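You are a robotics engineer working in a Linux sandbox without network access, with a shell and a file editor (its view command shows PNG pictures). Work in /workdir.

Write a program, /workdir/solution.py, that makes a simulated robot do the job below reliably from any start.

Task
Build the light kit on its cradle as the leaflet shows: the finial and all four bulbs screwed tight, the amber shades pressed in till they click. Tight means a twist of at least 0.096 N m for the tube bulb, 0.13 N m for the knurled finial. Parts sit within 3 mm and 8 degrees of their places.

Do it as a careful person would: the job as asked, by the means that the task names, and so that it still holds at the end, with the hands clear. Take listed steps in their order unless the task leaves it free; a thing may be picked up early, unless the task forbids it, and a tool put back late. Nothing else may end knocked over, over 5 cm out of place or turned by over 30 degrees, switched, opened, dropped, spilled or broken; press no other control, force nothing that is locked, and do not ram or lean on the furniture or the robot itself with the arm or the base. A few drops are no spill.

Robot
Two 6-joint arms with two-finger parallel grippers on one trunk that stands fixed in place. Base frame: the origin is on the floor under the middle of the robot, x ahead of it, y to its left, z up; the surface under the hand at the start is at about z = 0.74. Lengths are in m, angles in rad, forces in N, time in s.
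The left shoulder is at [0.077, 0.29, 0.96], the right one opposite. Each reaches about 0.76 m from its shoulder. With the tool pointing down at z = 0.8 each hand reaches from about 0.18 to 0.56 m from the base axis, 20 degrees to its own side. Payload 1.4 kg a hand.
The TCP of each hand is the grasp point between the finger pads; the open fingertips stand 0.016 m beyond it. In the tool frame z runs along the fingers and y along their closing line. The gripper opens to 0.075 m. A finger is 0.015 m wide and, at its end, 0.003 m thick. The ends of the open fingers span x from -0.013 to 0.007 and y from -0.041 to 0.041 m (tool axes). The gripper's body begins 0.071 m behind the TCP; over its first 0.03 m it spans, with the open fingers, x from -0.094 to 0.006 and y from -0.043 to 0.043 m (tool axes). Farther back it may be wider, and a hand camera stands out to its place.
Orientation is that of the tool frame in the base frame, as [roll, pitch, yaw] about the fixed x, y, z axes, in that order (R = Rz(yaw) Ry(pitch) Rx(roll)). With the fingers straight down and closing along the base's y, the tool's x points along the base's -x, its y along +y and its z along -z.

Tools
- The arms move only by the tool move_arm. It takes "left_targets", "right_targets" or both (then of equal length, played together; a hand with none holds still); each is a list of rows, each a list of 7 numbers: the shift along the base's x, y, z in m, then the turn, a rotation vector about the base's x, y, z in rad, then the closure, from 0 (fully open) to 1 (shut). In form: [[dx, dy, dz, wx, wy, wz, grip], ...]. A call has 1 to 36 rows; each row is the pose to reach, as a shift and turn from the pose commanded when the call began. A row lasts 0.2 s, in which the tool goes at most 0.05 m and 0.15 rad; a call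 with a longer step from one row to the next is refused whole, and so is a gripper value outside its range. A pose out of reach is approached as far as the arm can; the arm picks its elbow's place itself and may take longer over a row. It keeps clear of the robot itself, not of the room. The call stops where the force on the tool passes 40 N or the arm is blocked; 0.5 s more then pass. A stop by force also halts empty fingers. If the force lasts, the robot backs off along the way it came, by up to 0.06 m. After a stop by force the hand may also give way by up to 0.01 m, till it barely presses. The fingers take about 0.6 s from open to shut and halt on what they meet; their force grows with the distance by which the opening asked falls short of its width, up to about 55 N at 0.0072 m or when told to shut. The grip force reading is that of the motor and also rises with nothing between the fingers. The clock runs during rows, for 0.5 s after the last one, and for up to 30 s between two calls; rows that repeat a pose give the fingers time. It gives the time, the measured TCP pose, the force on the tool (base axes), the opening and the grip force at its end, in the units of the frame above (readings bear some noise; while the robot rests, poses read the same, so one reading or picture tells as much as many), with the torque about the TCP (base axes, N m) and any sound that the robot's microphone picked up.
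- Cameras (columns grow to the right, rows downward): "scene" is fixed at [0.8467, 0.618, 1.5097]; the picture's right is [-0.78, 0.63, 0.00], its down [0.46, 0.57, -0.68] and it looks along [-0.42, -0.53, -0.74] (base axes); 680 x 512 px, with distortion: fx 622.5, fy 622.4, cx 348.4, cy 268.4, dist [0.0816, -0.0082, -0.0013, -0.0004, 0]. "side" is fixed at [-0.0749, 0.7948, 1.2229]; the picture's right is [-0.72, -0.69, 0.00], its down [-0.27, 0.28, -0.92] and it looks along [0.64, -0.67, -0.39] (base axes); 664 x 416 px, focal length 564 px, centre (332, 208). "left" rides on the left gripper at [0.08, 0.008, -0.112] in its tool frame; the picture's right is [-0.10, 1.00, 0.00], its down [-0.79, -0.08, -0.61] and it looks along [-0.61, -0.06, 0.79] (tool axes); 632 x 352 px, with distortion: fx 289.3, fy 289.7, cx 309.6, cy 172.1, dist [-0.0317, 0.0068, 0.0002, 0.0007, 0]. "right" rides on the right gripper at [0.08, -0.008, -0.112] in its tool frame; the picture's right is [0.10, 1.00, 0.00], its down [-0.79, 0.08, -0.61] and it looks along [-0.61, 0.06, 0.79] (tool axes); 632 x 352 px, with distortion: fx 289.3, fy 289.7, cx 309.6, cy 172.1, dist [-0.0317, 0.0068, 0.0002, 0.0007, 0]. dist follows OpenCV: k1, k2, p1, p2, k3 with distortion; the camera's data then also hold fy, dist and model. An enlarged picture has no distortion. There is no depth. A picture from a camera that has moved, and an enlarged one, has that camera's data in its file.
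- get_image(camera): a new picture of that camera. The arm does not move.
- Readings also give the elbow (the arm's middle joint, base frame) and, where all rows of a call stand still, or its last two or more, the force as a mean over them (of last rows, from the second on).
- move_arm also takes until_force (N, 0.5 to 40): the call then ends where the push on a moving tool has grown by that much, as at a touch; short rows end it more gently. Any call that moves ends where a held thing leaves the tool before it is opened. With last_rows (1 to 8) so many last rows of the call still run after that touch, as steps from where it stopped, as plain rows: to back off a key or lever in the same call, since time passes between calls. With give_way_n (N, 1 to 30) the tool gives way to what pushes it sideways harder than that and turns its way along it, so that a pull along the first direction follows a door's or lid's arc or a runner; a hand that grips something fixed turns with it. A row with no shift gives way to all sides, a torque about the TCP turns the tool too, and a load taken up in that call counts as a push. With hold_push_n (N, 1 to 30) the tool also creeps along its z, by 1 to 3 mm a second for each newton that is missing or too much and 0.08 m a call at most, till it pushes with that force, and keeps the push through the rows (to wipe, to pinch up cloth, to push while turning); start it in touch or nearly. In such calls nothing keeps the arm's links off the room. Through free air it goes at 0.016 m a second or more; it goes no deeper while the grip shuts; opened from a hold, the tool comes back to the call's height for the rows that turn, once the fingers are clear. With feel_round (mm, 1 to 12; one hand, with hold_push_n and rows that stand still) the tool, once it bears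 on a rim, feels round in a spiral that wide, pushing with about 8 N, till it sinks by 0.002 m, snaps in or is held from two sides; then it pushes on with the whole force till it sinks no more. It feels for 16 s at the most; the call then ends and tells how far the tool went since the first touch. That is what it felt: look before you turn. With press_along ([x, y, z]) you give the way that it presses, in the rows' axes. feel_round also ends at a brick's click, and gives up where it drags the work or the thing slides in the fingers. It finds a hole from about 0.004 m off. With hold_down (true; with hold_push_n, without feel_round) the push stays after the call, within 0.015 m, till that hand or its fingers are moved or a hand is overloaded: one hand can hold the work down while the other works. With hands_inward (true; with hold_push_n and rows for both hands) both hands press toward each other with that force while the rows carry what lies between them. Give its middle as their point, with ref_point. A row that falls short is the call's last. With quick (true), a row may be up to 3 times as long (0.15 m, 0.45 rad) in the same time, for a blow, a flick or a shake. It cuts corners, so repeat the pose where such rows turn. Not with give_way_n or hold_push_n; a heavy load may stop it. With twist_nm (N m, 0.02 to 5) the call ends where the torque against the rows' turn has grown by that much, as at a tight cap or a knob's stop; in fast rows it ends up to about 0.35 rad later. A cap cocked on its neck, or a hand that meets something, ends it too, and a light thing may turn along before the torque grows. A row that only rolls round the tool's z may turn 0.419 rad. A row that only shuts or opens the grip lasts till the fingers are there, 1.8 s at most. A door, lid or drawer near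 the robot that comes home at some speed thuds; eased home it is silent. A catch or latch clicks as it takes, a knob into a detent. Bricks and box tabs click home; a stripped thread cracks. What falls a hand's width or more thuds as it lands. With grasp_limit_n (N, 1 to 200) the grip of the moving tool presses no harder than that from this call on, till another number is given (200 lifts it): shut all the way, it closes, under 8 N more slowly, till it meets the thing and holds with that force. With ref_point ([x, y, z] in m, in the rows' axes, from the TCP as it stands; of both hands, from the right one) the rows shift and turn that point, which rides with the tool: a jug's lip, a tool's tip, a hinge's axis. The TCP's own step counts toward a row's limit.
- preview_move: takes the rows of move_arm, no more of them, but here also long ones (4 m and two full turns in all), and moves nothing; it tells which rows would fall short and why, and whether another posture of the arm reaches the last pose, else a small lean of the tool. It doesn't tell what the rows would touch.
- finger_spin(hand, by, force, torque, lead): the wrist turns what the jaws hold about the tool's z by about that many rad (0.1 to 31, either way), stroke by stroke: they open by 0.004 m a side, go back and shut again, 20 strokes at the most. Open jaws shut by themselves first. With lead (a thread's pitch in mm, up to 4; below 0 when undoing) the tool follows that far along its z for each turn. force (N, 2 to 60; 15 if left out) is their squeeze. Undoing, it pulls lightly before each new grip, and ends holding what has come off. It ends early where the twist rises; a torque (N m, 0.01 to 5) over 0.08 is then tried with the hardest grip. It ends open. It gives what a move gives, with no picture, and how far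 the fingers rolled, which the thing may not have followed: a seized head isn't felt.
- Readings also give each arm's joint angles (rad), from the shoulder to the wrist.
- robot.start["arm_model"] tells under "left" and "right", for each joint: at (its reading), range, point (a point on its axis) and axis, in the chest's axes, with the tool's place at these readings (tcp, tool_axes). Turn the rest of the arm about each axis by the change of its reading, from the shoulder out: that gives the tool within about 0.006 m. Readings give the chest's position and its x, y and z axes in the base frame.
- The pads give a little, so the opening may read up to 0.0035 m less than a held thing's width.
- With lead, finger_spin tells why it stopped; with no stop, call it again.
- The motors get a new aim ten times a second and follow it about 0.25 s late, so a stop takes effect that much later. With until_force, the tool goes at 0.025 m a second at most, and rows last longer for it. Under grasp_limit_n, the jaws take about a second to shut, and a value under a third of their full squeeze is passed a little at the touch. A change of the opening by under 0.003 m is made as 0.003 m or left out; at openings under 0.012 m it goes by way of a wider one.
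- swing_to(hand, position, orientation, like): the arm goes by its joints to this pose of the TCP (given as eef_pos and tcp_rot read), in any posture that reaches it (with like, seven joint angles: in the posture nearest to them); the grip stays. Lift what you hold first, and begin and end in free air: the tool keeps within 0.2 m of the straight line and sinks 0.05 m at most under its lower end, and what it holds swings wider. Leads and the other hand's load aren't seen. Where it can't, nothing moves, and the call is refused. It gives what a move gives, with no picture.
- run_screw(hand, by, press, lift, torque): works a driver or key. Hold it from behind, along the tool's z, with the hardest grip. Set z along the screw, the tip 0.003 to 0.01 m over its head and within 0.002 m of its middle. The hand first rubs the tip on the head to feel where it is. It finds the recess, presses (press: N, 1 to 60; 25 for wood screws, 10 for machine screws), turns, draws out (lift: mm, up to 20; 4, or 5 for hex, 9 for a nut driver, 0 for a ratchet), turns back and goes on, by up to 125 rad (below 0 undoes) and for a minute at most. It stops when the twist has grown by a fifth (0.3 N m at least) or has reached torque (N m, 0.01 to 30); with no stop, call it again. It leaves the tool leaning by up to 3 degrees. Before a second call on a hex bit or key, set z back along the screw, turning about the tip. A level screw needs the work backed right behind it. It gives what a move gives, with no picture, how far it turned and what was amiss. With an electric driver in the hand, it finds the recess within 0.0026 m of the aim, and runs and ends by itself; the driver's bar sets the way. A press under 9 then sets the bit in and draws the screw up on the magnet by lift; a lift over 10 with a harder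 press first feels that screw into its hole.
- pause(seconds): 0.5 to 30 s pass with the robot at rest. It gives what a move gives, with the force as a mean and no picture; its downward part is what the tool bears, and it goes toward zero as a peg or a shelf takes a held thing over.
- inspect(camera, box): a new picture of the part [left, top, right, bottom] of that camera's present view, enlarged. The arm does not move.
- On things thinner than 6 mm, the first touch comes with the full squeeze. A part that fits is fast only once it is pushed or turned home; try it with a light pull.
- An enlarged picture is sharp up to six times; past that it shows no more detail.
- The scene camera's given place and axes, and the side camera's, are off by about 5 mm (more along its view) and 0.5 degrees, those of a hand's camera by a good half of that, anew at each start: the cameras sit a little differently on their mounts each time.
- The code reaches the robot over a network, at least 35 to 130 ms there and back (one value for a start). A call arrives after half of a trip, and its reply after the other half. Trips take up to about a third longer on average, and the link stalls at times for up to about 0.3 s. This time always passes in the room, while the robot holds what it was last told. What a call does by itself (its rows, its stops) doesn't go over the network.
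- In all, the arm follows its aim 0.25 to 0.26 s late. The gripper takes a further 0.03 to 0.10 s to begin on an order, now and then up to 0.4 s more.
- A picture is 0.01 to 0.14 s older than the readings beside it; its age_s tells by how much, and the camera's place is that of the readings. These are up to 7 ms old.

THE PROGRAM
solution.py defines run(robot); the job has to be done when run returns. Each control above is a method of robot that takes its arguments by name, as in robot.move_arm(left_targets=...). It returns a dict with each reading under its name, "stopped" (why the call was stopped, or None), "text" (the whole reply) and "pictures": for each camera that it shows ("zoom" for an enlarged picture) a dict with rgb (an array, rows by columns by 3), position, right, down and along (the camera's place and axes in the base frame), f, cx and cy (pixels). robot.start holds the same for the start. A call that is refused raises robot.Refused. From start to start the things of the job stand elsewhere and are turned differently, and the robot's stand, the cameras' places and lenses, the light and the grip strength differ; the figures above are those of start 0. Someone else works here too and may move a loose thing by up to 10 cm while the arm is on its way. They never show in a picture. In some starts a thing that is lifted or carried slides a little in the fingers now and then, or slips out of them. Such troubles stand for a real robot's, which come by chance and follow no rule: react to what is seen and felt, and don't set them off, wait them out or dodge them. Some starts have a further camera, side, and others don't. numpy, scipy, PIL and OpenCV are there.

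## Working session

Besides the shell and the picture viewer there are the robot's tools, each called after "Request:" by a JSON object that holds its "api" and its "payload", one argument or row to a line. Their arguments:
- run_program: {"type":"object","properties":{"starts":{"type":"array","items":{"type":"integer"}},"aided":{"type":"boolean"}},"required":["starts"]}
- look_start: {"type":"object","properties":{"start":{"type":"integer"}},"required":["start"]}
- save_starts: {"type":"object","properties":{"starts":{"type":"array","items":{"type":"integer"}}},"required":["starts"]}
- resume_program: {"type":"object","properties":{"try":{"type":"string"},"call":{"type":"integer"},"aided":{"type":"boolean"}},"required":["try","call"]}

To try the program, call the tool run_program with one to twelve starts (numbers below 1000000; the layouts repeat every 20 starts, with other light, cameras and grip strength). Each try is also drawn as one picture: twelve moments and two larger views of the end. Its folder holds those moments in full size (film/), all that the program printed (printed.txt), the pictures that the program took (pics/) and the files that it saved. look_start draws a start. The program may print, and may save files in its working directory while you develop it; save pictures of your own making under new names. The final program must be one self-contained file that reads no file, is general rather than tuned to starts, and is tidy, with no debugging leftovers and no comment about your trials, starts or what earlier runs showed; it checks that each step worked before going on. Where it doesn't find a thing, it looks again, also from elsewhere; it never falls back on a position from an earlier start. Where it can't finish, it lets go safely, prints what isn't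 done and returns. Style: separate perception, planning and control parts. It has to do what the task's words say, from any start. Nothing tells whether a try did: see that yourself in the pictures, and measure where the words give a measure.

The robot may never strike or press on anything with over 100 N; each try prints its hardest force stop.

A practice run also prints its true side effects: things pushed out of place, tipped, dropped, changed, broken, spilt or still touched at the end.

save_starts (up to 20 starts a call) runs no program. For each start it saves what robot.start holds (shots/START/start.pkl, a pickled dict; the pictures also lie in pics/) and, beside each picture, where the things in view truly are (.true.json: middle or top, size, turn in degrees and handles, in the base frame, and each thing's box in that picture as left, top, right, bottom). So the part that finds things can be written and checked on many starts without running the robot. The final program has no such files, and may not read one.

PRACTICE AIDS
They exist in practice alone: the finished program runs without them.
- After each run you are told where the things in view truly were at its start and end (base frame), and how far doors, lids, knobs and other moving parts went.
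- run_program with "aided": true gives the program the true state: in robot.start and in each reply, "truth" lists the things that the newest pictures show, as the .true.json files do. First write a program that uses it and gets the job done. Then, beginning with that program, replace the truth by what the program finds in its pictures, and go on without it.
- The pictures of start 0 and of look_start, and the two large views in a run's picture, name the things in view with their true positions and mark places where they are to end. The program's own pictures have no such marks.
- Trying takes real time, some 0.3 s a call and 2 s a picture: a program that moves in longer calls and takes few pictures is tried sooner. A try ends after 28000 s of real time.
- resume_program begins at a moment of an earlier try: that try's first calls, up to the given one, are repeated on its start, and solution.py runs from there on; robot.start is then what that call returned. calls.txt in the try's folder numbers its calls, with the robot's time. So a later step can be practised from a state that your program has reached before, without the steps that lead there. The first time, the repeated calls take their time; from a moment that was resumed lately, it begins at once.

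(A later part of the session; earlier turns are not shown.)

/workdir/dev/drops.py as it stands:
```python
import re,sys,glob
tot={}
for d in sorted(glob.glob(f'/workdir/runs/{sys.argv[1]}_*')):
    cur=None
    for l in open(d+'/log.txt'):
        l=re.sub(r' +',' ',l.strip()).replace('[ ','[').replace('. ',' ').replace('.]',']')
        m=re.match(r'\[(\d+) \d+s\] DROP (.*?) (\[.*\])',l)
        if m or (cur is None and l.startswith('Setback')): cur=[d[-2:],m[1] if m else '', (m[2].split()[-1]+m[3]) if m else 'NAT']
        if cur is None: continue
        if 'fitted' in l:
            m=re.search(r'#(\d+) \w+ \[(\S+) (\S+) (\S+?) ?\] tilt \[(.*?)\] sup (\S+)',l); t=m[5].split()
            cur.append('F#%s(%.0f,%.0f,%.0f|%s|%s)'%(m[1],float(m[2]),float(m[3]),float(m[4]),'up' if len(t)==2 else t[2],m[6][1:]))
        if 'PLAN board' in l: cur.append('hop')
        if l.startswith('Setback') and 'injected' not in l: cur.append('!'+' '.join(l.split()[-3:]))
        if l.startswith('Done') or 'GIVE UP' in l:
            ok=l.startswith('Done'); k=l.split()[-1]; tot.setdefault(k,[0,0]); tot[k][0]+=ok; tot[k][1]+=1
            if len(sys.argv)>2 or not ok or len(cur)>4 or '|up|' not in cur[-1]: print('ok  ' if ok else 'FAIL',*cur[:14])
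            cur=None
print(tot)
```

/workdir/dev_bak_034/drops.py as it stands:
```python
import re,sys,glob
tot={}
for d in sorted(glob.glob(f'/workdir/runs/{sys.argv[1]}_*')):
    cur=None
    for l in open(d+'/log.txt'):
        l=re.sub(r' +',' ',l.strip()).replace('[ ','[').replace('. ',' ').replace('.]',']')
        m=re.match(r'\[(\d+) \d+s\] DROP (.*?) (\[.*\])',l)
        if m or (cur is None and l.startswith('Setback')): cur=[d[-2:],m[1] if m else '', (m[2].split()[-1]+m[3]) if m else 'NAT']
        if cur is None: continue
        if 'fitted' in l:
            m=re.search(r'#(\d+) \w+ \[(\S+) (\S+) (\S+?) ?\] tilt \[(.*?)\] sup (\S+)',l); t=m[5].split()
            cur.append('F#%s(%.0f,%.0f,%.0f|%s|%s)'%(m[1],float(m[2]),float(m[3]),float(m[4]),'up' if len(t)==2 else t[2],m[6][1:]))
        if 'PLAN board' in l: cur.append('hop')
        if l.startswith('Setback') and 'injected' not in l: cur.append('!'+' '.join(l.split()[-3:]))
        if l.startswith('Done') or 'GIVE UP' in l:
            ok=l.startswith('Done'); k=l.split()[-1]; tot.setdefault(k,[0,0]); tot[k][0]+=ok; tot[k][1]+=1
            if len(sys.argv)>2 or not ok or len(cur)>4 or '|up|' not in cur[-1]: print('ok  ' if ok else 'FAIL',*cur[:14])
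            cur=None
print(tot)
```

Request:
{"api": "run_program", "payload": {
  "starts": [62,63,65,42,60,61,64,66,67,40,41,43]
}}

```text
start 62: the program ran to its end; ended at 298 s after 226 calls; force stops 0; side effects: none; picture: runs/035_start62/film.png
truly, at the start (base frame, m): shade cup middle [0.593, -0.02, 0.755], turned -90.0 degrees; socket sleeve middle [0.413, 0.47, 0.766], turned -90.0 degrees; shade cup middle [0.593, -0.11, 0.755], turned -90.0 degrees; socket sleeve middle [0.413, 0.412, 0.766], turned -90.0 degrees; shade cup middle [0.503, -0.02, 0.755], turned -90.0 degrees; socket sleeve middle [0.413, 0.354, 0.766], turned -90.0 degrees; shade cup middle [0.503, -0.11, 0.755], turned -90.0 degrees; socket sleeve middle [0.413, 0.296, 0.766], turned -90.0 degrees; center cap middle [0.383, 0.16, 0.756], turned -90.0 degrees; finial neck middle [0.383, 0.228, 0.76], turned -90.0 degrees; tube bulb middle [0.413, 0.035, 0.79], turned 90.0 degrees; amber shade middle [0.593, 0.43, 0.799], turned 90.0 degrees; tube bulb middle [0.413, -0.028, 0.79], turned 90.0 degrees; amber shade middle [0.593, 0.335, 0.799], turned 90.0 degrees; tube bulb middle [0.413, -0.091, 0.79], turned 90.0 degrees; amber shade middle [0.498, 0.43, 0.799], turned 90.0 degrees
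truly, at the end (base frame, m): shade cup middle [0.593, -0.02, 0.755], turned -90.0 degrees; socket sleeve middle [0.413, 0.47, 0.766], turned -90.0 degrees; shade cup middle [0.593, -0.11, 0.755], turned -90.0 degrees; socket sleeve middle [0.413, 0.412, 0.766], turned -90.0 degrees; shade cup middle [0.503, -0.02, 0.755], turned -90.0 degrees; socket sleeve middle [0.413, 0.354, 0.766], turned -90.0 degrees; shade cup middle [0.503, -0.11, 0.755], turned -90.0 degrees; socket sleeve middle [0.413, 0.296, 0.766], turned -90.0 degrees; center cap middle [0.524, 0.159, 0.808], turned -46.0 degrees; finial neck middle [0.524, 0.159, 0.826], turned -35.0 degrees; tube bulb middle [0.413, 0.035, 0.79], turned 90.0 degrees; amber shade middle [0.593, 0.43, 0.799], turned 90.0 degrees; tube bulb middle [0.413, -0.028, 0.79], turned 90.0 degrees; amber shade middle [0.593, 0.335, 0.799], turned 90.0 degrees; tube bulb middle [0.413, -0.091, 0.79], turned 90.0 degrees; amber shade middle [0.498, 0.43, 0.799], turned 90.0 degrees
226 calls 298 s; 3 done; failed []

start 63: the program ran to its end; ended at 784 s after 592 calls; force stops 0; side effects: none; picture: runs/035_start63/film.png
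truly, at the start (base frame, m): shade cup middle [0.593, -0.02, 0.755], turned -90.0 degrees; socket sleeve middle [0.413, 0.47, 0.766], turned -90.0 degrees; shade cup middle [0.593, -0.11, 0.755], turned -90.0 degrees; socket sleeve middle [0.413, 0.412, 0.766], turned -90.0 degrees; shade cup middle [0.503, -0.02, 0.755], turned -90.0 degrees; socket sleeve middle [0.413, 0.354, 0.766], turned -90.0 degrees; shade cup middle [0.503, -0.11, 0.755], turned -90.0 degrees; socket sleeve middle [0.413, 0.296, 0.766], turned -90.0 degrees; center cap middle [0.383, 0.16, 0.756], turned -90.0 degrees; finial neck middle [0.383, 0.228, 0.76], turned -90.0 degrees; tube bulb middle [0.413, 0.035, 0.79], turned 90.0 degrees; amber shade middle [0.593, 0.43, 0.799], turned 90.0 degrees; tube bulb middle [0.413, -0.028, 0.79], turned 90.0 degrees; amber shade middle [0.593, 0.335, 0.799], turned 90.0 degrees; tube bulb middle [0.413, -0.091, 0.79], turned 90.0 degrees; amber shade middle [0.498, 0.43, 0.799], turned 90.0 degrees
truly, at the end (base frame, m): shade cup middle [0.593, -0.02, 0.755], turned -90.0 degrees; socket sleeve middle [0.413, 0.47, 0.766], turned -90.0 degrees; shade cup middle [0.593, -0.11, 0.755], turned -90.0 degrees; socket sleeve middle [0.413, 0.412, 0.766], turned -90.0 degrees; shade cup middle [0.503, -0.02, 0.755], turned -90.0 degrees; socket sleeve middle [0.413, 0.354, 0.766], turned -90.0 degrees; shade cup middle [0.503, -0.11, 0.755], turned -90.0 degrees; socket sleeve middle [0.413, 0.296, 0.766], turned -90.0 degrees; center cap middle [0.523, 0.161, 0.808], turned 37.0 degrees; finial neck middle [0.524, 0.161, 0.826], turned -88.0 degrees; tube bulb middle [0.413, 0.035, 0.79], turned 90.0 degrees; amber shade middle [0.593, 0.43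, 0.799], turned 90.0 degrees; tube bulb middle [0.413, -0.028, 0.79], turned 90.0 degrees; amber shade middle [0.593, 0.335, 0.799], turned 90.0 degrees; tube bulb middle [0.413, -0.091, 0.79], turned 90.0 degrees; amber shade middle [0.498, 0.43, 0.799], turned 90.0 degrees
592 calls 784 s; 3 done;  the finial slid in the fingers;  the finial slid in the fingers;  the finial slid in the fingers; failed []

start 65: the program ran to its end; ended at 523 s after 361 calls; force stops 0; side effects: none; picture: runs/035_start65/film.png
truly, at the start (base frame, m): shade cup middle [0.593, -0.02, 0.755], turned -90.0 degrees; socket sleeve middle [0.413, 0.47, 0.766], turned -90.0 degrees; shade cup middle [0.593, -0.11, 0.755], turned -90.0 degrees; socket sleeve middle [0.413, 0.412, 0.766], turned -90.0 degrees; shade cup middle [0.503, -0.02, 0.755], turned -90.0 degrees; socket sleeve middle [0.413, 0.354, 0.766], turned -90.0 degrees; shade cup middle [0.503, -0.11, 0.755], turned -90.0 degrees; socket sleeve middle [0.413, 0.296, 0.766], turned -90.0 degrees; center cap middle [0.383, 0.16, 0.756], turned -90.0 degrees; finial neck middle [0.383, 0.228, 0.76], turned -90.0 degrees; tube bulb middle [0.413, 0.035, 0.79], turned 90.0 degrees; amber shade middle [0.593, 0.43, 0.799], turned 90.0 degrees; tube bulb middle [0.413, -0.028, 0.79], turned 90.0 degrees; amber shade middle [0.593, 0.335, 0.799], turned 90.0 degrees; tube bulb middle [0.413, -0.091, 0.79], turned 90.0 degrees; amber shade middle [0.498, 0.43, 0.799], turned 90.0 degrees
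truly, at the end (base frame, m): shade cup middle [0.593, -0.02, 0.755], turned -90.0 degrees; socket sleeve middle [0.413, 0.47, 0.766], turned -90.0 degrees; shade cup middle [0.593, -0.11, 0.755], turned -90.0 degrees; socket sleeve middle [0.413, 0.412, 0.766], turned -90.0 degrees; shade cup middle [0.503, -0.02, 0.755], turned -90.0 degrees; socket sleeve middle [0.413, 0.354, 0.766], turned -90.0 degrees; shade cup middle [0.503, -0.11, 0.755], turned -90.0 degrees; socket sleeve middle [0.413, 0.296, 0.766], turned -90.0 degrees; center cap middle [0.523, 0.159, 0.808], turned -85.0 degrees; finial neck middle [0.522, 0.16, 0.826], turned 48.0 degrees; tube bulb middle [0.413, 0.035, 0.79], turned 90.0 degrees; amber shade middle [0.593, 0.43, 0.799], turned 90.0 degrees; tube bulb middle [0.413, -0.028, 0.79], turned 90.0 degrees; amber shade middle [0.593, 0.335, 0.799], turned 90.0 degrees; tube bulb middle [0.413, -0.091, 0.79], turned 90.0 degrees; amber shade middle [0.498, 0.43, 0.799], turned 90.0 degrees
361 calls 523 s; 3 done;  the left hand doesn't get to its place; failed []

start 42: the program ran to its end; ended at 297 s after 244 calls; force stops 0; side effects: none; picture: runs/035_start42/film.png
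truly, at the start (base frame, m): shade cup middle [0.593, -0.02, 0.755], turned -90.0 degrees; socket sleeve middle [0.413, 0.47, 0.766], turned -90.0 degrees; shade cup middle [0.593, -0.11, 0.755], turned -90.0 degrees; socket sleeve middle [0.413, 0.412, 0.766], turned -90.0 degrees; shade cup middle [0.503, -0.02, 0.755], turned -90.0 degrees; socket sleeve middle [0.413, 0.354, 0.766], turned -90.0 degrees; shade cup middle [0.503, -0.11, 0.755], turned -90.0 degrees; socket sleeve middle [0.413, 0.296, 0.766], turned -90.0 degrees; center cap middle [0.383, 0.16, 0.756], turned -90.0 degrees; finial neck middle [0.383, 0.228, 0.76], turned -90.0 degrees; tube bulb middle [0.413, 0.035, 0.79], turned 90.0 degrees; amber shade middle [0.593, 0.43, 0.799], turned 90.0 degrees; tube bulb middle [0.413, -0.028, 0.79], turned 90.0 degrees; amber shade middle [0.593, 0.335, 0.799], turned 90.0 degrees; tube bulb middle [0.413, -0.091, 0.79], turned 90.0 degrees; amber shade middle [0.498, 0.43, 0.799], turned 90.0 degrees
truly, at the end (base frame, m): shade cup middle [0.593, -0.02, 0.755], turned -90.0 degrees; socket sleeve middle [0.413, 0.47, 0.766], turned -90.0 degrees; shade cup middle [0.593, -0.11, 0.755], turned -90.0 degrees; socket sleeve middle [0.413, 0.412, 0.766], turned -90.0 degrees; shade cup middle [0.503, -0.02, 0.755], turned -90.0 degrees; socket sleeve middle [0.413, 0.354, 0.766], turned -90.0 degrees; shade cup middle [0.503, -0.11, 0.755], turned -90.0 degrees; socket sleeve middle [0.413, 0.296, 0.766], turned -90.0 degrees; center cap middle [0.524, 0.161, 0.808], turned -85.0 degrees; finial neck middle [0.523, 0.16, 0.826], turned -68.0 degrees; tube bulb middle [0.413, 0.035, 0.79], turned 90.0 degrees; amber shade middle [0.593, 0.43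, 0.799], turned 90.0 degrees; tube bulb middle [0.413, -0.028, 0.79], turned 90.0 degrees; amber shade middle [0.593, 0.335, 0.799], turned 90.0 degrees; tube bulb middle [0.413, -0.091, 0.79], turned 90.0 degrees; amber shade middle [0.498, 0.43, 0.799], turned 90.0 degrees
244 calls 297 s; 3 done;  the left hand doesn't get to its place;  the left hand doesn't get to its place; failed []

start 60: the program ran to its end; ended at 635 s after 500 calls; force stops 0; side effects: none; picture: runs/035_start60/film.png
truly, at the start (base frame, m): shade cup middle [0.593, -0.02, 0.755], turned -90.0 degrees; socket sleeve middle [0.413, 0.47, 0.766], turned -90.0 degrees; shade cup middle [0.593, -0.11, 0.755], turned -90.0 degrees; socket sleeve middle [0.413, 0.412, 0.766], turned -90.0 degrees; shade cup middle [0.503, -0.02, 0.755], turned -90.0 degrees; socket sleeve middle [0.413, 0.354, 0.766], turned -90.0 degrees; shade cup middle [0.503, -0.11, 0.755], turned -90.0 degrees; socket sleeve middle [0.413, 0.296, 0.766], turned -90.0 degrees; center cap middle [0.383, 0.16, 0.756], turned -90.0 degrees; finial neck middle [0.383, 0.228, 0.76], turned -90.0 degrees; tube bulb middle [0.413, 0.035, 0.79], turned 90.0 degrees; amber shade middle [0.593, 0.43, 0.799], turned 90.0 degrees; tube bulb middle [0.413, -0.028, 0.79], turned 90.0 degrees; amber shade middle [0.593, 0.335, 0.799], turned 90.0 degrees; tube bulb middle [0.413, -0.091, 0.79], turned 90.0 degrees; amber shade middle [0.498, 0.43, 0.799], turned 90.0 degrees
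truly, at the end (base frame, m): shade cup middle [0.593, -0.02, 0.755], turned -90.0 degrees; socket sleeve middle [0.413, 0.47, 0.766], turned -90.0 degrees; shade cup middle [0.593, -0.11, 0.755], turned -90.0 degrees; socket sleeve middle [0.413, 0.412, 0.766], turned -90.0 degrees; shade cup middle [0.503, -0.02, 0.755], turned -90.0 degrees; socket sleeve middle [0.413, 0.354, 0.766], turned -90.0 degrees; shade cup middle [0.503, -0.11, 0.755], turned -90.0 degrees; socket sleeve middle [0.413, 0.296, 0.766], turned -90.0 degrees; center cap middle [0.522, 0.159, 0.808], turned -80.0 degrees; finial neck middle [0.393, 0.165, 0.758], turned -90.0 degrees; tube bulb middle [0.413, 0.035, 0.79], turned 90.0 degrees; amber shade middle [0.593, 0.43, 0.799], turned 90.0 degrees; tube bulb middle [0.413, -0.028, 0.79], turned 90.0 degrees; amber shade middle [0.593, 0.335, 0.799], turned 90.0 degrees; tube bulb middle [0.413, -0.091, 0.79], turned 90.0 degrees; amber shade middle [0.498, 0.43, 0.799], turned 90.0 degrees
500 calls 635 s; 1 done;  the neck doesn't go down onto the neck;  the neck doesn't go down onto the neck;  the neck doesn't go down onto the neck;  the neck doesn't go down onto the neck; failed ['neck']

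start 61: the program ran to its end; ended at 256 s after 196 calls; force stops 0; side effects: none; picture: runs/035_start61/film.png
truly, at the start (base frame, m): shade cup middle [0.593, -0.02, 0.755], turned -90.0 degrees; socket sleeve middle [0.413, 0.47, 0.766], turned -90.0 degrees; shade cup middle [0.593, -0.11, 0.755], turned -90.0 degrees; socket sleeve middle [0.413, 0.412, 0.766], turned -90.0 degrees; shade cup middle [0.503, -0.02, 0.755], turned -90.0 degrees; socket sleeve middle [0.413, 0.354, 0.766], turned -90.0 degrees; shade cup middle [0.503, -0.11, 0.755], turned -90.0 degrees; socket sleeve middle [0.413, 0.296, 0.766], turned -90.0 degrees; center cap middle [0.383, 0.16, 0.756], turned -90.0 degrees; finial neck middle [0.383, 0.228, 0.76], turned -90.0 degrees; tube bulb middle [0.413, 0.035, 0.79], turned 90.0 degrees; amber shade middle [0.593, 0.43, 0.799], turned 90.0 degrees; tube bulb middle [0.413, -0.028, 0.79], turned 90.0 degrees; amber shade middle [0.593, 0.335, 0.799], turned 90.0 degrees; tube bulb middle [0.413, -0.091, 0.79], turned 90.0 degrees; amber shade middle [0.498, 0.43, 0.799], turned 90.0 degrees
truly, at the end (base frame, m): shade cup middle [0.593, -0.02, 0.755], turned -90.0 degrees; socket sleeve middle [0.413, 0.47, 0.766], turned -90.0 degrees; shade cup middle [0.593, -0.11, 0.755], turned -90.0 degrees; socket sleeve middle [0.413, 0.412, 0.766], turned -90.0 degrees; shade cup middle [0.503, -0.02, 0.755], turned -90.0 degrees; socket sleeve middle [0.413, 0.354, 0.766], turned -90.0 degrees; shade cup middle [0.503, -0.11, 0.755], turned -90.0 degrees; socket sleeve middle [0.413, 0.296, 0.766], turned -90.0 degrees; center cap middle [0.524, 0.16, 0.808], turned -69.0 degrees; finial neck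 middle [0.523, 0.159, 0.826], turned -86.0 degrees; tube bulb middle [0.413, 0.035, 0.79], turned 90.0 degrees; amber shade middle [0.593, 0.43, 0.799], turned 90.0 degrees; tube bulb middle [0.413, -0.028, 0.79], turned 90.0 degrees; amber shade middle [0.593, 0.335, 0.799], turned 90.0 degrees; tube bulb middle [0.413, -0.091, 0.79], turned 90.0 degrees; amber shade middle [0.498, 0.43, 0.799], turned 90.0 degrees
196 calls 256 s; 3 done; failed []

start 64: the program ran to its end; ended at 339 s after 235 calls; force stops 0; side effects: none; picture: runs/035_start64/film.png
truly, at the start (base frame, m): shade cup middle [0.593, -0.02, 0.755], turned -90.0 degrees; socket sleeve middle [0.413, 0.47, 0.766], turned -90.0 degrees; shade cup middle [0.593, -0.11, 0.755], turned -90.0 degrees; socket sleeve middle [0.413, 0.412, 0.766], turned -90.0 degrees; shade cup middle [0.503, -0.02, 0.755], turned -90.0 degrees; socket sleeve middle [0.413, 0.354, 0.766], turned -90.0 degrees; shade cup middle [0.503, -0.11, 0.755], turned -90.0 degrees; socket sleeve middle [0.413, 0.296, 0.766], turned -90.0 degrees; center cap middle [0.383, 0.16, 0.756], turned -90.0 degrees; finial neck middle [0.383, 0.228, 0.76], turned -90.0 degrees; tube bulb middle [0.413, 0.035, 0.79], turned 90.0 degrees; amber shade middle [0.593, 0.43, 0.799], turned 90.0 degrees; tube bulb middle [0.413, -0.028, 0.79], turned 90.0 degrees; amber shade middle [0.593, 0.335, 0.799], turned 90.0 degrees; tube bulb middle [0.413, -0.091, 0.79], turned 90.0 degrees; amber shade middle [0.498, 0.43, 0.799], turned 90.0 degrees
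truly, at the end (base frame, m): shade cup middle [0.593, -0.02, 0.755], turned -90.0 degrees; socket sleeve middle [0.413, 0.47, 0.766], turned -90.0 degrees; shade cup middle [0.593, -0.11, 0.755], turned -90.0 degrees; socket sleeve middle [0.413, 0.412, 0.766], turned -90.0 degrees; shade cup middle [0.503, -0.02, 0.755], turned -90.0 degrees; socket sleeve middle [0.413, 0.354, 0.766], turned -90.0 degrees; shade cup middle [0.503, -0.11, 0.755], turned -90.0 degrees; socket sleeve middle [0.413, 0.296, 0.766], turned -90.0 degrees; center cap middle [0.524, 0.159, 0.808], turned -80.0 degrees; finial neck middle [0.523, 0.159, 0.826], turned -101.0 degrees; tube bulb middle [0.413, 0.035, 0.79], turned 90.0 degrees; amber shade middle [0.593, 0.43, 0.799], turned 90.0 degrees; tube bulb middle [0.413, -0.028, 0.79], turned 90.0 degrees; amber shade middle [0.593, 0.335, 0.799], turned 90.0 degrees; tube bulb middle [0.413, -0.091, 0.79], turned 90.0 degrees; amber shade middle [0.498, 0.43, 0.799], turned 90.0 degrees
235 calls 339 s; 3 done;  the finial isn't where it should be; failed []

start 66: the program ran to its end; ended at 454 s after 402 calls; force stops 0; side effects: none; picture: runs/035_start66/film.png
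truly, at the start (base frame, m): shade cup middle [0.593, -0.02, 0.755], turned -90.0 degrees; socket sleeve middle [0.413, 0.47, 0.766], turned -90.0 degrees; shade cup middle [0.593, -0.11, 0.755], turned -90.0 degrees; socket sleeve middle [0.413, 0.412, 0.766], turned -90.0 degrees; shade cup middle [0.503, -0.02, 0.755], turned -90.0 degrees; socket sleeve middle [0.413, 0.354, 0.766], turned -90.0 degrees; shade cup middle [0.503, -0.11, 0.755], turned -90.0 degrees; socket sleeve middle [0.413, 0.296, 0.766], turned -90.0 degrees; center cap middle [0.383, 0.16, 0.756], turned -90.0 degrees; finial neck middle [0.383, 0.228, 0.76], turned -90.0 degrees; tube bulb middle [0.413, 0.035, 0.79], turned 90.0 degrees; amber shade middle [0.593, 0.43, 0.799], turned 90.0 degrees; tube bulb middle [0.413, -0.028, 0.79], turned 90.0 degrees; amber shade middle [0.593, 0.335, 0.799], turned 90.0 degrees; tube bulb middle [0.413, -0.091, 0.79], turned 90.0 degrees; amber shade middle [0.498, 0.43, 0.799], turned 90.0 degrees
truly, at the end (base frame, m): shade cup middle [0.593, -0.02, 0.755], turned -90.0 degrees; socket sleeve middle [0.413, 0.47, 0.766], turned -90.0 degrees; shade cup middle [0.593, -0.11, 0.755], turned -90.0 degrees; socket sleeve middle [0.413, 0.412, 0.766], turned -90.0 degrees; shade cup middle [0.503, -0.02, 0.755], turned -90.0 degrees; socket sleeve middle [0.413, 0.354, 0.766], turned -90.0 degrees; shade cup middle [0.503, -0.11, 0.755], turned -90.0 degrees; socket sleeve middle [0.413, 0.296, 0.766], turned -90.0 degrees; center cap middle [0.522, 0.16, 0.808], turned -80.0 degrees; finial neck middle [0.389, 0.165, 0.758], turned 79.0 degrees; tube bulb middle [0.413, 0.035, 0.79], turned 90.0 degrees; amber shade middle [0.593, 0.43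, 0.799], turned 90.0 degrees; tube bulb middle [0.413, -0.028, 0.79], turned 90.0 degrees; amber shade middle [0.593, 0.335, 0.799], turned 90.0 degrees; tube bulb middle [0.413, -0.091, 0.79], turned 90.0 degrees; amber shade middle [0.498, 0.43, 0.799], turned 90.0 degrees
402 calls 454 s; 1 done;  the neck isn't where it should be;  the neck doesn't go down onto the neck;  the neck doesn't go down onto the neck;  the neck doesn't go down onto the neck; failed ['neck']

start 67: the program ran to its end; ended at 246 s after 191 calls; force stops 0; side effects: none; picture: runs/035_start67/film.png
truly, at the start (base frame, m): shade cup middle [0.593, -0.02, 0.755], turned -90.0 degrees; socket sleeve middle [0.413, 0.47, 0.766], turned -90.0 degrees; shade cup middle [0.593, -0.11, 0.755], turned -90.0 degrees; socket sleeve middle [0.413, 0.412, 0.766], turned -90.0 degrees; shade cup middle [0.503, -0.02, 0.755], turned -90.0 degrees; socket sleeve middle [0.413, 0.354, 0.766], turned -90.0 degrees; shade cup middle [0.503, -0.11, 0.755], turned -90.0 degrees; socket sleeve middle [0.413, 0.296, 0.766], turned -90.0 degrees; center cap middle [0.383, 0.16, 0.756], turned -90.0 degrees; finial neck middle [0.383, 0.228, 0.76], turned -90.0 degrees; tube bulb middle [0.413, 0.035, 0.79], turned 90.0 degrees; amber shade middle [0.593, 0.43, 0.799], turned 90.0 degrees; tube bulb middle [0.413, -0.028, 0.79], turned 90.0 degrees; amber shade middle [0.593, 0.335, 0.799], turned 90.0 degrees; tube bulb middle [0.413, -0.091, 0.79], turned 90.0 degrees; amber shade middle [0.498, 0.43, 0.799], turned 90.0 degrees
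truly, at the end (base frame, m): shade cup middle [0.593, -0.02, 0.755], turned -90.0 degrees; socket sleeve middle [0.413, 0.47, 0.766], turned -90.0 degrees; shade cup middle [0.593, -0.11, 0.755], turned -90.0 degrees; socket sleeve middle [0.413, 0.412, 0.766], turned -90.0 degrees; shade cup middle [0.503, -0.02, 0.755], turned -90.0 degrees; socket sleeve middle [0.413, 0.354, 0.766], turned -90.0 degrees; shade cup middle [0.503, -0.11, 0.755], turned -90.0 degrees; socket sleeve middle [0.413, 0.296, 0.766], turned -90.0 degrees; center cap middle [0.523, 0.159, 0.808], turned -81.0 degrees; finial neck middle [0.523, 0.159, 0.826], turned -91.0 degrees; tube bulb middle [0.413, 0.035, 0.79], turned 90.0 degrees; amber shade middle [0.593, 0.43, 0.799], turned 90.0 degrees; tube bulb middle [0.413, -0.028, 0.79], turned 90.0 degrees; amber shade middle [0.593, 0.335, 0.799], turned 90.0 degrees; tube bulb middle [0.413, -0.091, 0.79], turned 90.0 degrees; amber shade middle [0.498, 0.43, 0.799], turned 90.0 degrees
191 calls 246 s; 3 done; failed []

start 40: the program ran to its end; ended at 267 s after 197 calls; force stops 0; side effects: none; picture: runs/035_start40/film.png
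truly, at the start (base frame, m): shade cup middle [0.593, -0.02, 0.755], turned -90.0 degrees; socket sleeve middle [0.413, 0.47, 0.766], turned -90.0 degrees; shade cup middle [0.593, -0.11, 0.755], turned -90.0 degrees; socket sleeve middle [0.413, 0.412, 0.766], turned -90.0 degrees; shade cup middle [0.503, -0.02, 0.755], turned -90.0 degrees; socket sleeve middle [0.413, 0.354, 0.766], turned -90.0 degrees; shade cup middle [0.503, -0.11, 0.755], turned -90.0 degrees; socket sleeve middle [0.413, 0.296, 0.766], turned -90.0 degrees; center cap middle [0.383, 0.16, 0.756], turned -90.0 degrees; finial neck middle [0.383, 0.228, 0.76], turned -90.0 degrees; tube bulb middle [0.413, 0.035, 0.79], turned 90.0 degrees; amber shade middle [0.593, 0.43, 0.799], turned 90.0 degrees; tube bulb middle [0.413, -0.028, 0.79], turned 90.0 degrees; amber shade middle [0.593, 0.335, 0.799], turned 90.0 degrees; tube bulb middle [0.413, -0.091, 0.79], turned 90.0 degrees; amber shade middle [0.498, 0.43, 0.799], turned 90.0 degrees
truly, at the end (base frame, m): shade cup middle [0.593, -0.02, 0.755], turned -90.0 degrees; socket sleeve middle [0.413, 0.47, 0.766], turned -90.0 degrees; shade cup middle [0.593, -0.11, 0.755], turned -90.0 degrees; socket sleeve middle [0.413, 0.412, 0.766], turned -90.0 degrees; shade cup middle [0.503, -0.02, 0.755], turned -90.0 degrees; socket sleeve middle [0.413, 0.354, 0.766], turned -90.0 degrees; shade cup middle [0.503, -0.11, 0.755], turned -90.0 degrees; socket sleeve middle [0.413, 0.296, 0.766], turned -90.0 degrees; center cap middle [0.524, 0.159, 0.808], turned -79.0 degrees; finial neck middle [0.523, 0.158, 0.826], turned -84.0 degrees; tube bulb middle [0.413, 0.035, 0.79], turned 90.0 degrees; amber shade middle [0.593,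 0.43, 0.799], turned 90.0 degrees; tube bulb middle [0.413, -0.028, 0.79], turned 90.0 degrees; amber shade middle [0.593, 0.335, 0.799], turned 90.0 degrees; tube bulb middle [0.413, -0.091, 0.79], turned 90.0 degrees; amber shade middle [0.498, 0.43, 0.799], turned 90.0 degrees
197 calls 267 s; 3 done; failed []

start 41: the program ran to its end; ended at 262 s after 219 calls; force stops 0; side effects: none; picture: runs/035_start41/film.png
truly, at the start (base frame, m): shade cup middle [0.593, -0.02, 0.755], turned -90.0 degrees; socket sleeve middle [0.413, 0.47, 0.766], turned -90.0 degrees; shade cup middle [0.593, -0.11, 0.755], turned -90.0 degrees; socket sleeve middle [0.413, 0.412, 0.766], turned -90.0 degrees; shade cup middle [0.503, -0.02, 0.755], turned -90.0 degrees; socket sleeve middle [0.413, 0.354, 0.766], turned -90.0 degrees; shade cup middle [0.503, -0.11, 0.755], turned -90.0 degrees; socket sleeve middle [0.413, 0.296, 0.766], turned -90.0 degrees; center cap middle [0.383, 0.16, 0.756], turned -90.0 degrees; finial neck middle [0.383, 0.228, 0.76], turned -90.0 degrees; tube bulb middle [0.413, 0.035, 0.79], turned 90.0 degrees; amber shade middle [0.593, 0.43, 0.799], turned 90.0 degrees; tube bulb middle [0.413, -0.028, 0.79], turned 90.0 degrees; amber shade middle [0.593, 0.335, 0.799], turned 90.0 degrees; tube bulb middle [0.413, -0.091, 0.79], turned 90.0 degrees; amber shade middle [0.498, 0.43, 0.799], turned 90.0 degrees
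truly, at the end (base frame, m): shade cup middle [0.593, -0.02, 0.755], turned -90.0 degrees; socket sleeve middle [0.413, 0.47, 0.766], turned -90.0 degrees; shade cup middle [0.593, -0.11, 0.755], turned -90.0 degrees; socket sleeve middle [0.413, 0.412, 0.766], turned -90.0 degrees; shade cup middle [0.503, -0.02, 0.755], turned -90.0 degrees; socket sleeve middle [0.413, 0.354, 0.766], turned -90.0 degrees; shade cup middle [0.503, -0.11, 0.755], turned -90.0 degrees; socket sleeve middle [0.413, 0.296, 0.766], turned -90.0 degrees; center cap middle [0.523, 0.159, 0.808], turned -80.0 degrees; finial neck middle [0.522, 0.159, 0.826], turned -109.0 degrees; tube bulb middle [0.413, 0.035, 0.79], turned 90.0 degrees; amber shade middle [0.593, 0.43, 0.799], turned 90.0 degrees; tube bulb middle [0.413, -0.028, 0.79], turned 90.0 degrees; amber shade middle [0.593, 0.335, 0.799], turned 90.0 degrees; tube bulb middle [0.413, -0.091, 0.79], turned 90.0 degrees; amber shade middle [0.498, 0.43, 0.799], turned 90.0 degrees
219 calls 262 s; 3 done; failed []

start 43: the program ran to its end; ended at 266 s after 188 calls; force stops 0; side effects: none; picture: runs/035_start43/film.png
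truly, at the start (base frame, m): shade cup middle [0.593, -0.02, 0.755], turned -90.0 degrees; socket sleeve middle [0.413, 0.47, 0.766], turned -90.0 degrees; shade cup middle [0.593, -0.11, 0.755], turned -90.0 degrees; socket sleeve middle [0.413, 0.412, 0.766], turned -90.0 degrees; shade cup middle [0.503, -0.02, 0.755], turned -90.0 degrees; socket sleeve middle [0.413, 0.354, 0.766], turned -90.0 degrees; shade cup middle [0.503, -0.11, 0.755], turned -90.0 degrees; socket sleeve middle [0.413, 0.296, 0.766], turned -90.0 degrees; center cap middle [0.383, 0.16, 0.756], turned -90.0 degrees; finial neck middle [0.383, 0.228, 0.76], turned -90.0 degrees; tube bulb middle [0.413, 0.035, 0.79], turned 90.0 degrees; amber shade middle [0.593, 0.43, 0.799], turned 90.0 degrees; tube bulb middle [0.413, -0.028, 0.79], turned 90.0 degrees; amber shade middle [0.593, 0.335, 0.799], turned 90.0 degrees; tube bulb middle [0.413, -0.091, 0.79], turned 90.0 degrees; amber shade middle [0.498, 0.43, 0.799], turned 90.0 degrees
truly, at the end (base frame, m): shade cup middle [0.593, -0.02, 0.755], turned -90.0 degrees; socket sleeve middle [0.413, 0.47, 0.766], turned -90.0 degrees; shade cup middle [0.593, -0.11, 0.755], turned -90.0 degrees; socket sleeve middle [0.413, 0.412, 0.766], turned -90.0 degrees; shade cup middle [0.503, -0.02, 0.755], turned -90.0 degrees; socket sleeve middle [0.413, 0.354, 0.766], turned -90.0 degrees; shade cup middle [0.503, -0.11, 0.755], turned -90.0 degrees; socket sleeve middle [0.413, 0.296, 0.766], turned -90.0 degrees; center cap middle [0.524, 0.16, 0.808], turned -85.0 degrees; finial neck middle [0.523, 0.16, 0.826], turned -86.0 degrees; tube bulb middle [0.413, 0.035, 0.79], turned 90.0 degrees; amber shade middle [0.593, 0.43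, 0.799], turned 90.0 degrees; tube bulb middle [0.413, -0.028, 0.79], turned 90.0 degrees; amber shade middle [0.593, 0.335, 0.799], turned 90.0 degrees; tube bulb middle [0.413, -0.091, 0.79], turned 90.0 degrees; amber shade middle [0.498, 0.43, 0.799], turned 90.0 degrees
188 calls 266 s; 3 done; failed []
```

```bash
cd /workdir; python3 dev/drops.py 035 all; cat dev/lg.sh; sed -n 200,470p dev/s5_plan.py
```

```text
ok   40 89 neck[-97 8 128] F#40(-114,8,-0|up|.48)
ok   40 133 finial[-125 -8 95] F#51(-133,3,11|0.01|.90) hop
ok   41 92 neck[-140 59 45] F#40(-139,68,-0|up|.00)
ok   41 140 finial[-115 -7 127] F#51(-147,19,14|-0.19|.90)
ok   42 85 neck[-116 7 128] F#38(-126,32,-0|up|.86)
ok   42 126 finial[-140 -69 35] F#48(-145,-66,0|up|.72) !to its place !to its place F#64(-148,-66,0|up|.71)
ok   43 58 cap[-140 1 26] F#31(-144,3,0|up|.93) F#32(-86,-47,-0|up|.68)
ok   43 107 neck[-124 12 127] F#43(-124,13,-0|up|.67)
ok   43 151 finial[-90 -45 71] F#54(-89,-46,-0|up|.69)
ok   60 74 cap[-140 1 26] F#37(-142,1,0|up|.90) F#38(-159,-143,0|up|.71)
FAIL 60 125 neck[-96 8 128] F#50(-134,10,9|0|.88) !onto the neck !onto the neck F#84(-123,7,9|-0|.96) !onto the neck F#102(-121,6,9|0|.96) !onto the neck
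ok   61 65 cap[-90 1 128] F#34(-118,-5,0|up|.92)
ok   61 108 neck[-125 10 97] F#45(-123,9,-0|up|.64)
ok   61 155 finial[-92 -6 127] F#56(-99,-7,0|up|.69)
ok   62 64 cap[-89 1 128] F#34(-105,-5,0|up|.88)
ok   62 110 neck[-133 33 42] F#45(-136,49,9|0|.76) hop
ok   62 186 finial[-108 -5 127] F#62(-119,-7,0|up|.75)
ok   63 67 cap[-37 -0 128] F#34(-123,-9,14|-1|.95) hop F#44(-95,30,14|-1|.77) F#47(-117,8,14|-1|.71) hop F#54(-84,12,14|-1|.69) F#57(-118,-3,14|-1|.74) hop F#64(-85,7,14|-1|.67) F#67(-117,0,14|-1|.73) hop
ok   63 310 neck[-124 12 68] F#85(-123,18,-0|up|.90)
ok   63 353 finial[-139 -53 32] F#96(-155,-47,12|-0.04|.65) !in the fingers !in the fingers F#112(-152,-47,12|-0.05|.67) !in the fingers F#124(-151,-48,12|-0.08|.69)
ok   64 83 neck[-139 69 34] F#37(-140,67,-0|up|.95)
ok   64 137 finial[-46 4 127] F#52(-156,-43,15|-0.37|.93) hop hop
ok   65 76 cap[-143 2 126] F#38(-142,3,0|up|.85)
ok   65 125 neck[-133 34 43] F#49(-136,35,9|-0.01|.76) hop
ok   65 238 finial[-125 -6 93] F#71(-138,14,16|-0.34|.94) hop hop !to its place hop
FAIL 66 98 neck[-140 67 35] F#44(-151,69,9|0|.88) !it should be F#47(-134,8,9|-0.01|.97) !onto the neck F#65(-130,5,9|-0|.91) !onto the neck F#83(-129,6,9|0|.94) !onto the neck
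ok   67 63 cap[-146 1 48] F#33(-146,1,0|up|.87)
ok   67 110 neck[-133 35 44] F#44(-140,68,-0|up|.89)
ok   67 154 finial[-125 -8 65] F#55(-129,-23,0|up|.74)
{'neck': [10, 12], 'finial': [10, 10], 'cap': [7, 7]}
#!/bin/bash
# lg.sh RUN : compact log
sed -e 's/ rows \[/ r [/' -e "s/{'until_force': [0-9]*} stopped in row \([0-9]*\).*/UF\1/" -e "s/{'twist_nm': [0-9.]*} stopped in row \([0-9]*\).*/TW\1/" -e 's/  */ /g' -e 's/\[ /[/g' -e 's/0000000000000001//' /workdir/runs/$1/log.txt | grep -v -e checkpoint | cut -c1-${2:-170}
        """What it costs to work here with each of ANGLES as the spin; inf where it can't be done."""
        if (arm, hold) not in self.known:
            self.known[arm, hold] = costs = np.full(len(ANGLES), np.inf)
            tools = hold.tool(self.at, ANGLES)
            ok = np.flatnonzero((tools[:, 2, 2] < -np.cos(MAX_LEAN)) & (np.abs(tools[:, 2, 1]) < 0.3))
            if len(ok):
                costs[ok] = self.strain(arm, tools[ok], self.rise or hold.rise(self.at))
                costs[costs < np.inf] += self.room.costs(tools[costs < np.inf])
        return self.known[arm, hold]

    @staticmethod
    def strain(arm, tools, rise):
        """How awkward each of a stack of tool poses is for an arm."""
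        room = np.minimum(joint_room(arm, tools), joint_room(arm, shifted(tools, UP * rise)))
        outward = tools[:, :3, 3] - arm.shoulder
        lean = np.arccos(np.clip(-tools[:, 2, 2], 0, 1))
        askew = yaw_of(tools) - np.arctan2(outward[:, 1], outward[:, 0])
        costs = 5 * np.maximum(0.25 - room, 0) + 0.75 * lean ** 2 + 10 * tools[:, 2, 1] ** 2 + 0.3 * askew ** 2
        return np.where(room > 0.08, costs, np.inf)


def widest_sweep(costs):
    """The ends of the longest run of spins that can all be used."""
    runs = [list(run) for usable, run in itertools.groupby(range(len(ANGLES)), lambda k: costs[k] < np.inf) if usable]
    run = max(runs, key=len)
    return ANGLES[run[0]], ANGLES[run[-1]]


@dataclass
class Transfer:
    """How one arm takes a part and sets it down."""
    cost: float
    arm: Arm
    hold: Hold
    take_spin: float
    put_spin: float
    sweep: tuple


@functools.cache
def holds_for(kind):
    """The ways to hold a kind of part, each with its cost."""
    holds = {Hold(kind, height * MM, lean): 0.5 * rank + 0.5 * (lean < -DEG)
             for rank, height in enumerate(GRIPS[kind].heights) for lean in ANGLES}
    return {hold: cost + 0.3 * (hold.setback > 12 * MM) for hold, cost in holds.items() if hold.setback < 14.5 * MM}


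def plan_transfers(arms, kind, source, target, screwed=False):
    """All the ways in which some arms can bring a part from one site to another."""
    sites = sorted((source, target), key=lambda site: -len(site.known))
    tilts, plans = [tilt_of(site.at) for site in sites], []
    for arm, (hold, cost) in itertools.product(arms, holds_for(kind).items()):
        if all(abs(abs(hold.lean) - tilt) < MAX_LEAN for tilt in tilts) and \
                all(site.costs(arm, hold).min() < np.inf for site in sites):
            take, put = source.costs(arm, hold), target.costs(arm, hold)
            sweep = widest_sweep(put)
            if not screwed or np.ptp(sweep) > 33 * DEG:
                cost += take.min() + put.min() + (1.5 / np.ptp(sweep) if screwed else 0)
                plans.append(Transfer(cost, arm, hold, ANGLES[take.argmin()], ANGLES[put.argmin()], sweep))
    return plans


def spare_poses(scene, part, lying):
    """Poses in which a part could be left on the board, those between the arms first.

    A flat part isn't laid down, but leant so far that it topples the right way up,
    or else left upside down where there is more room for that.
    """
    shape, others = part.shape, scene.without(part)
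    midway = np.mean([arm.shoulder for arm in scene.arms.values()], 0) + (0.38, 0, 0)
    if part.kind == "bulb" and not lying:
        spots = [thing.foot + UP * HOLDER_FLOOR for thing in others if thing.kind == "holder"]
        spots = [spot for spot in spots if scene.has_room(spot, 0.016, [t for t in others if t.kind != "holder"])]
    else:
        radius = part.bound if lying else shape.radius
        spots = grid(BOARD.min(0) + max(radius, 0.03), BOARD.max(0) - max(radius, 0.03), 0.02 if lying else 0.015)
        spots = [spot for spot in spots if scene.has_room(spot, radius + 0.014, others)]
    spots = sorted(spots, key=lambda spot: norm(spot - midway))[:80]
    if not lying:
        return [pose(p=spot) for spot in spots]
    if not shape.flat:
        return [shape.resting(spot, np.pi / 2, direction) for spot in spots for direction in ANGLES[::6]]
    leant = [(spot + turn(direction * UP)[:, 0] * shape.radius * (1.2 - np.cos(tilt)), tilt, direction)
             for tilt in np.array([40, 70, 75, 80]) * DEG for spot in spots for direction in ANGLES[::6]]
    leant = [way for way in leant if scene.has_room(way[0], 0.02, others) and scene.board.covers(way[0], -0.01)]
    tall = [thing for thing in others if thing.shape.height > 0.03]
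    roomy = [(spot, np.pi) for spot in spots if scene.has_room(spot, 0.09, tall) and norm(spot - part.middle) > 0.04]
    return [shape.resting(*way) for way in leant + roomy]


def source_site(scene, part, margin):
    """The site at which a loose part is taken; it can't lie lower than the ground, however it is seen."""
    sunk = max(scene.board.level(part.middle) - part.shape.lowest(part.pose), 0)
    return Site(shifted(part.pose, UP * min(sunk, 3 * MM)), Room(open_width(part.kind), scene.without(part), margin))


def plan_supply(scene, place, active, margin):
    """Which loose part to bring where next to fill a place: the part, the place it goes to, and the transfer; or None.

    A part that can't be brought there in one go is stood on the board first, or laid there the right way round.
    """
    kind, arms, screwed = place.kind, list(scene.arms.values()), place.kind in THREADS
    parts = [part for part in scene.loose(kind) if norm((part.foot - place.foot)[:2]) < 0.03] or scene.loose(kind)
    sources = {part: source_site(scene, part, margin) for part in parts}
    room = sources[parts[0]].room if len(parts) == 1 else Room(open_width(kind), scene.things, margin)
    target = Site(place.at(place.rest), room, place.entries[0] - place.rest + 0.03)
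    options = [(plan.cost + 0.3 * (plan.arm is not active) - 3 * norm(part.foot - plan.arm.shoulder), part, place, plan)
               for part in parts for plan in plan_transfers(arms, kind, sources[part], target, screwed)]
    for part in parts:
        if options or all(sources[part].costs(arm, hold).min() == np.inf for arm in arms for hold in holds_for(kind)):
            continue
        stages = {target: 0.0}
        for lying in (False, True):
            onward = dict(list(stages.items())[:7])
            for at in [] if options else spare_poses(scene, part, lying):
                spare = Site(at, sources[part].room)
                rest = [10 * tilt_of(at)] if lying and part.shape.flat else \
                    [plan.cost + cost for site, cost in onward.items()
                     for plan in plan_transfers(arms, kind, spare, site, screwed and site is target)]
                if rest:
                    stages[spare] = min(rest) + 1
                    options += [(plan.cost + min(rest), part, spare_place(kind, at), plan)
                                for plan in plan_transfers(arms, kind, sources[part], spare)]
                if len({id(option[2].home) for option in options}) >= 8:
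                    break
    return min(options, key=lambda option: option[0])[1:] if options else None


def plan_clearing(scene, kind):
    """Which neighbour to move where, so that a hemmed-in part of some kind can be gripped; as plan_supply gives it."""
    arms = scene.arms.values()
    pairs = [(norm((other.middle - part.middle)[:2]) - other.shape.radius, part, other) for part in scene.loose(kind)
             for other in scene.things if other.kind in PARTS and other.kind != kind and not other.mounted]
    for distance, part, other in sorted(pairs, key=lambda pair: pair[0]):
        if distance < 0.09 and other.upright:
            source, spots = source_site(scene, other, 2 * MM), spare_poses(scene, other, False)
            options = [(plan.cost, other, spare_place(other.kind, at), plan)
                       for at in [at for at in spots if norm(at[:3, 3] - part.middle) > 0.16][:20]
                       for plan in plan_transfers(arms, other.kind, source, Site(at, source.room))]
            if options:
                return min(options, key=lambda option: option[0])[1:]
    return None


def plan_drag(scene, part, wanted):
    """How to drag a flat part into the open, if it has less room round it than is wanted.

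    A corner of the shut fingers hooks into its hole. Gives the arm, the tool's pose there, and the way; or None.
    """
    room, ways = Room(0, scene.without(part), 2 * MM), grid((-0.09, -0.09), (0.09, 0.09), 0.01)
    cell = room.tight.cell((part.middle + np.linspace(0, ways, 15))[..., :2])
    free = cv2.distanceTransform(np.uint8(room.tight.top < 5 * MM), cv2.DIST_L2, 5)[cell[..., 0], cell[..., 1]]
    free = free * MM - part.shape.radius
    gains = np.minimum(free[-1], 0.035) - free[0] - 0.1 * norm(ways)
    gains *= (free[0] < wanted) & (free > np.minimum(free[0], 0) - MM).all(0)
    gains *= scene.board.covers(part.middle + ways, -0.03)
    for way in ways[np.argsort(-gains)[:min(np.count_nonzero(gains > 5 * MM), 30)]]:
        hook, options = part.middle * (1, 1, 0) + (part.shape.r[0] - 6 * MM) * unit(way) + UP * 3 * MM, []
        for arm, lean in itertools.product(scene.arms.values(), np.arange(20, 46, 5) * DEG):
            axes = hand_axes(ANGLES, lean)
            tools = [pose(axes, hook - axes @ FINGERTIPS[0] + share * way) for share in (0, 0.3, 0.6, 1)]
            costs = sum(Site.strain(arm, T, 0.04) + room.costs(T) for T in tools)
            options.append((costs.min(), arm, tools[0][costs.argmin()], way))
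        if min(option[0] for option in options) < np.inf:
            return min(options, key=lambda option: option[0])[1:]
    return None


def plan_work(scene, place, active, margin):
    """The best way to grip the part at a place in order to screw or press it home, or None."""
    at, room = place.at(place.part.foot[2]), Room(open_width(place.kind), scene.without(place.part), margin)
    plans = plan_transfers(scene.arms.values(), place.kind, Site(at, room), Site(at, room, 0.01), place.kind in THREADS)
    return min(plans, key=lambda plan: plan.cost + (plan.arm is not active), default=None)


def yaw_of(tool):
    return np.arctan2(-tool[..., 0, 1], tool[..., 1, 1])


def blend(start, goal, shares):
    """Poses between two others; the yaw never passes through the backward direction."""
    yaws = yaw_of(start), yaw_of(goal)
    a, b = (turn(-yaw * UP) @ T[:3, :3] for yaw, T in zip(yaws, (start, goal)))
    shares = np.asarray(shares)[:, None]
    axes = turn((yaws[0] + shares * (yaws[1] - yaws[0])) * UP) @ turn(shares * rotvec(b @ a.T)) @ a
    return pose(axes, start[:3, 3] + shares * (goal[:3, 3] - start[:3, 3]))


def plan_route(arm, start, goal, points, relief):
    """Poses that lead straight up from `start`, in a low arch over a relief, and straight down to `goal`."""
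    shares = np.linspace(0, 1, 60)
    route = blend(start, goal, shares)
    for _ in range(2):      # the higher the hand goes, the more it may have to lean
        needed = route[:, 2, 3] + np.maximum(30 * MM - relief.headroom(within_limits(arm, route), points), 0)
        corners = np.vstack([np.c_[shares, needed], (0.5, -10)])
        arch = np.sort(ConvexHull(corners).vertices)[:-1]
        route[:, 2, 3] = np.interp(shares, *corners[arch].T)
    return np.concatenate([[start], route, [goal]])


def lifting_pose(arm, part, goal, points, relief):
    """The pose, at the present height, from which a carried part is best lifted on its way to a goal.

    It is to go as short a way as it can high up, and over spots where it could fall onto something or off the board.
    """
    room = cv2.distanceTransform(np.uint8((relief.top >= 0) & (relief.top < 10 * MM)), cv2.DIST_L2, 3) * MM
    start, here = arm.tool.pose, part.middle * (1, 1, 0)
    there = carry(goal @ inv(start), part.middle) * (1, 1, 0)
    low, rise = part.shape.lowest(part.pose), max(goal[2, 3] - start[2, 3], 0)

    def hazard(a, b):
        cell = relief.cell(np.linspace(a, b, 20)[..., :2])
        return np.clip(1 - room[cell[..., 0], cell[..., 1]] / (2 * part.bound), 0.15, 1).mean(0)

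    spots = np.vstack([here, grid(BOARD.min(0) + 0.04, BOARD.max(0) - 0.04, 0.02)])
    risks = low * norm(spots - here) * hazard(here, spots) + (low + rise / 2) * rise * hazard(spots, spots) \
        + 0.3 * (low + rise) * norm(there - spots) * hazard(spots, there)
    for spot in spots[np.argsort(risks)[:np.count_nonzero(risks < 0.9 * risks[0])]]:
        via = shifted(start, spot - here)
        if joint_room(arm, np.array([via, shifted(via, UP * rise)])).min() > 0.1 and \
                relief.headroom(blend(start, via, np.linspace(0, 1, 20)), points).min() > 15 * MM:
            return via
    return start


def plan_carrying(arm, part, goal, points, relief):
    """Poses that carry a part low to where it is best lifted, up, and over a relief to a goal."""
    via = lifting_pose(arm, part, goal, points, relief)
    route = functools.partial(plan_route, arm, points=points, relief=relief)
    lifted = shifted(via, UP * (route(via, goal)[:, 2, 3].max() - via[2, 3]))
    return np.concatenate([route(arm.tool.pose, via)[:-1], route(lifted, goal)])


def pace(route, speed, turning):
    """Poses along a route, one for each row: at most `speed` m and `turning` rad apart, slower at its ends."""
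    steps = np.array([gap(a, b) for a, b in zip(route, route[1:])])
    clock = np.r_[0, np.cumsum(np.maximum(norm(steps[:, :3]) / speed, norm(steps[:, 3:]) / turning) + 1e-9)]
    rows = np.arange(int(np.ceil(clock[-1] + 1.5 * min(clock[-1] / 2, 1) ** 2)))
    pushes = np.minimum(np.minimum(rows + 1.5, rows[::-1] + 1.5) / 3, 1)
    times = np.cumsum(pushes) / pushes.sum() * clock[-1]
    index = np.minimum(np.searchsorted(clock, times) - 1, len(steps) - 1)
    shares = (times - clock[index]) / np.diff(clock)[index]
    return np.array([moved(route[k], steps[k] * share) for k, share in zip(index, shares)])


def short_steps(poses):
    """The poses, with more put in where a step would be too long for one row."""
    result = poses[:1]
    for a, b in zip(poses, poses[1:]):
        step = gap(a, b)
        count = 1 + int(max(norm(step[:3]) / 0.045, norm(step[3:]) / 0.14))
        result += [moved(a, step * (k + 1) / count) for k in range(count)]
    return result


def viewpoint(arm, spot, swing=0.0):
    """A pose, high over everything, from which the hand's camera sees a spot on the ground; or None."""
    outward = spot - arm.shoulder
    for margin, back, lean in itertools.product((0.2, 0.1), (0, 0.05, 0.1, 0.2), np.arange(0, 26, 5) * DEG):
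        axes = hand_axes(np.arctan2(outward[1], outward[0]) + swing, lean)
        place = spot - axes @ (-0.07, 0, 0.22) - back * unit(outward * (1, 1, 0))
        tool = pose(axes, np.r_[place[:2], 0.21])
        if joint_room(arm, tool[None])[0] > margin:
            return tool
    return None
```

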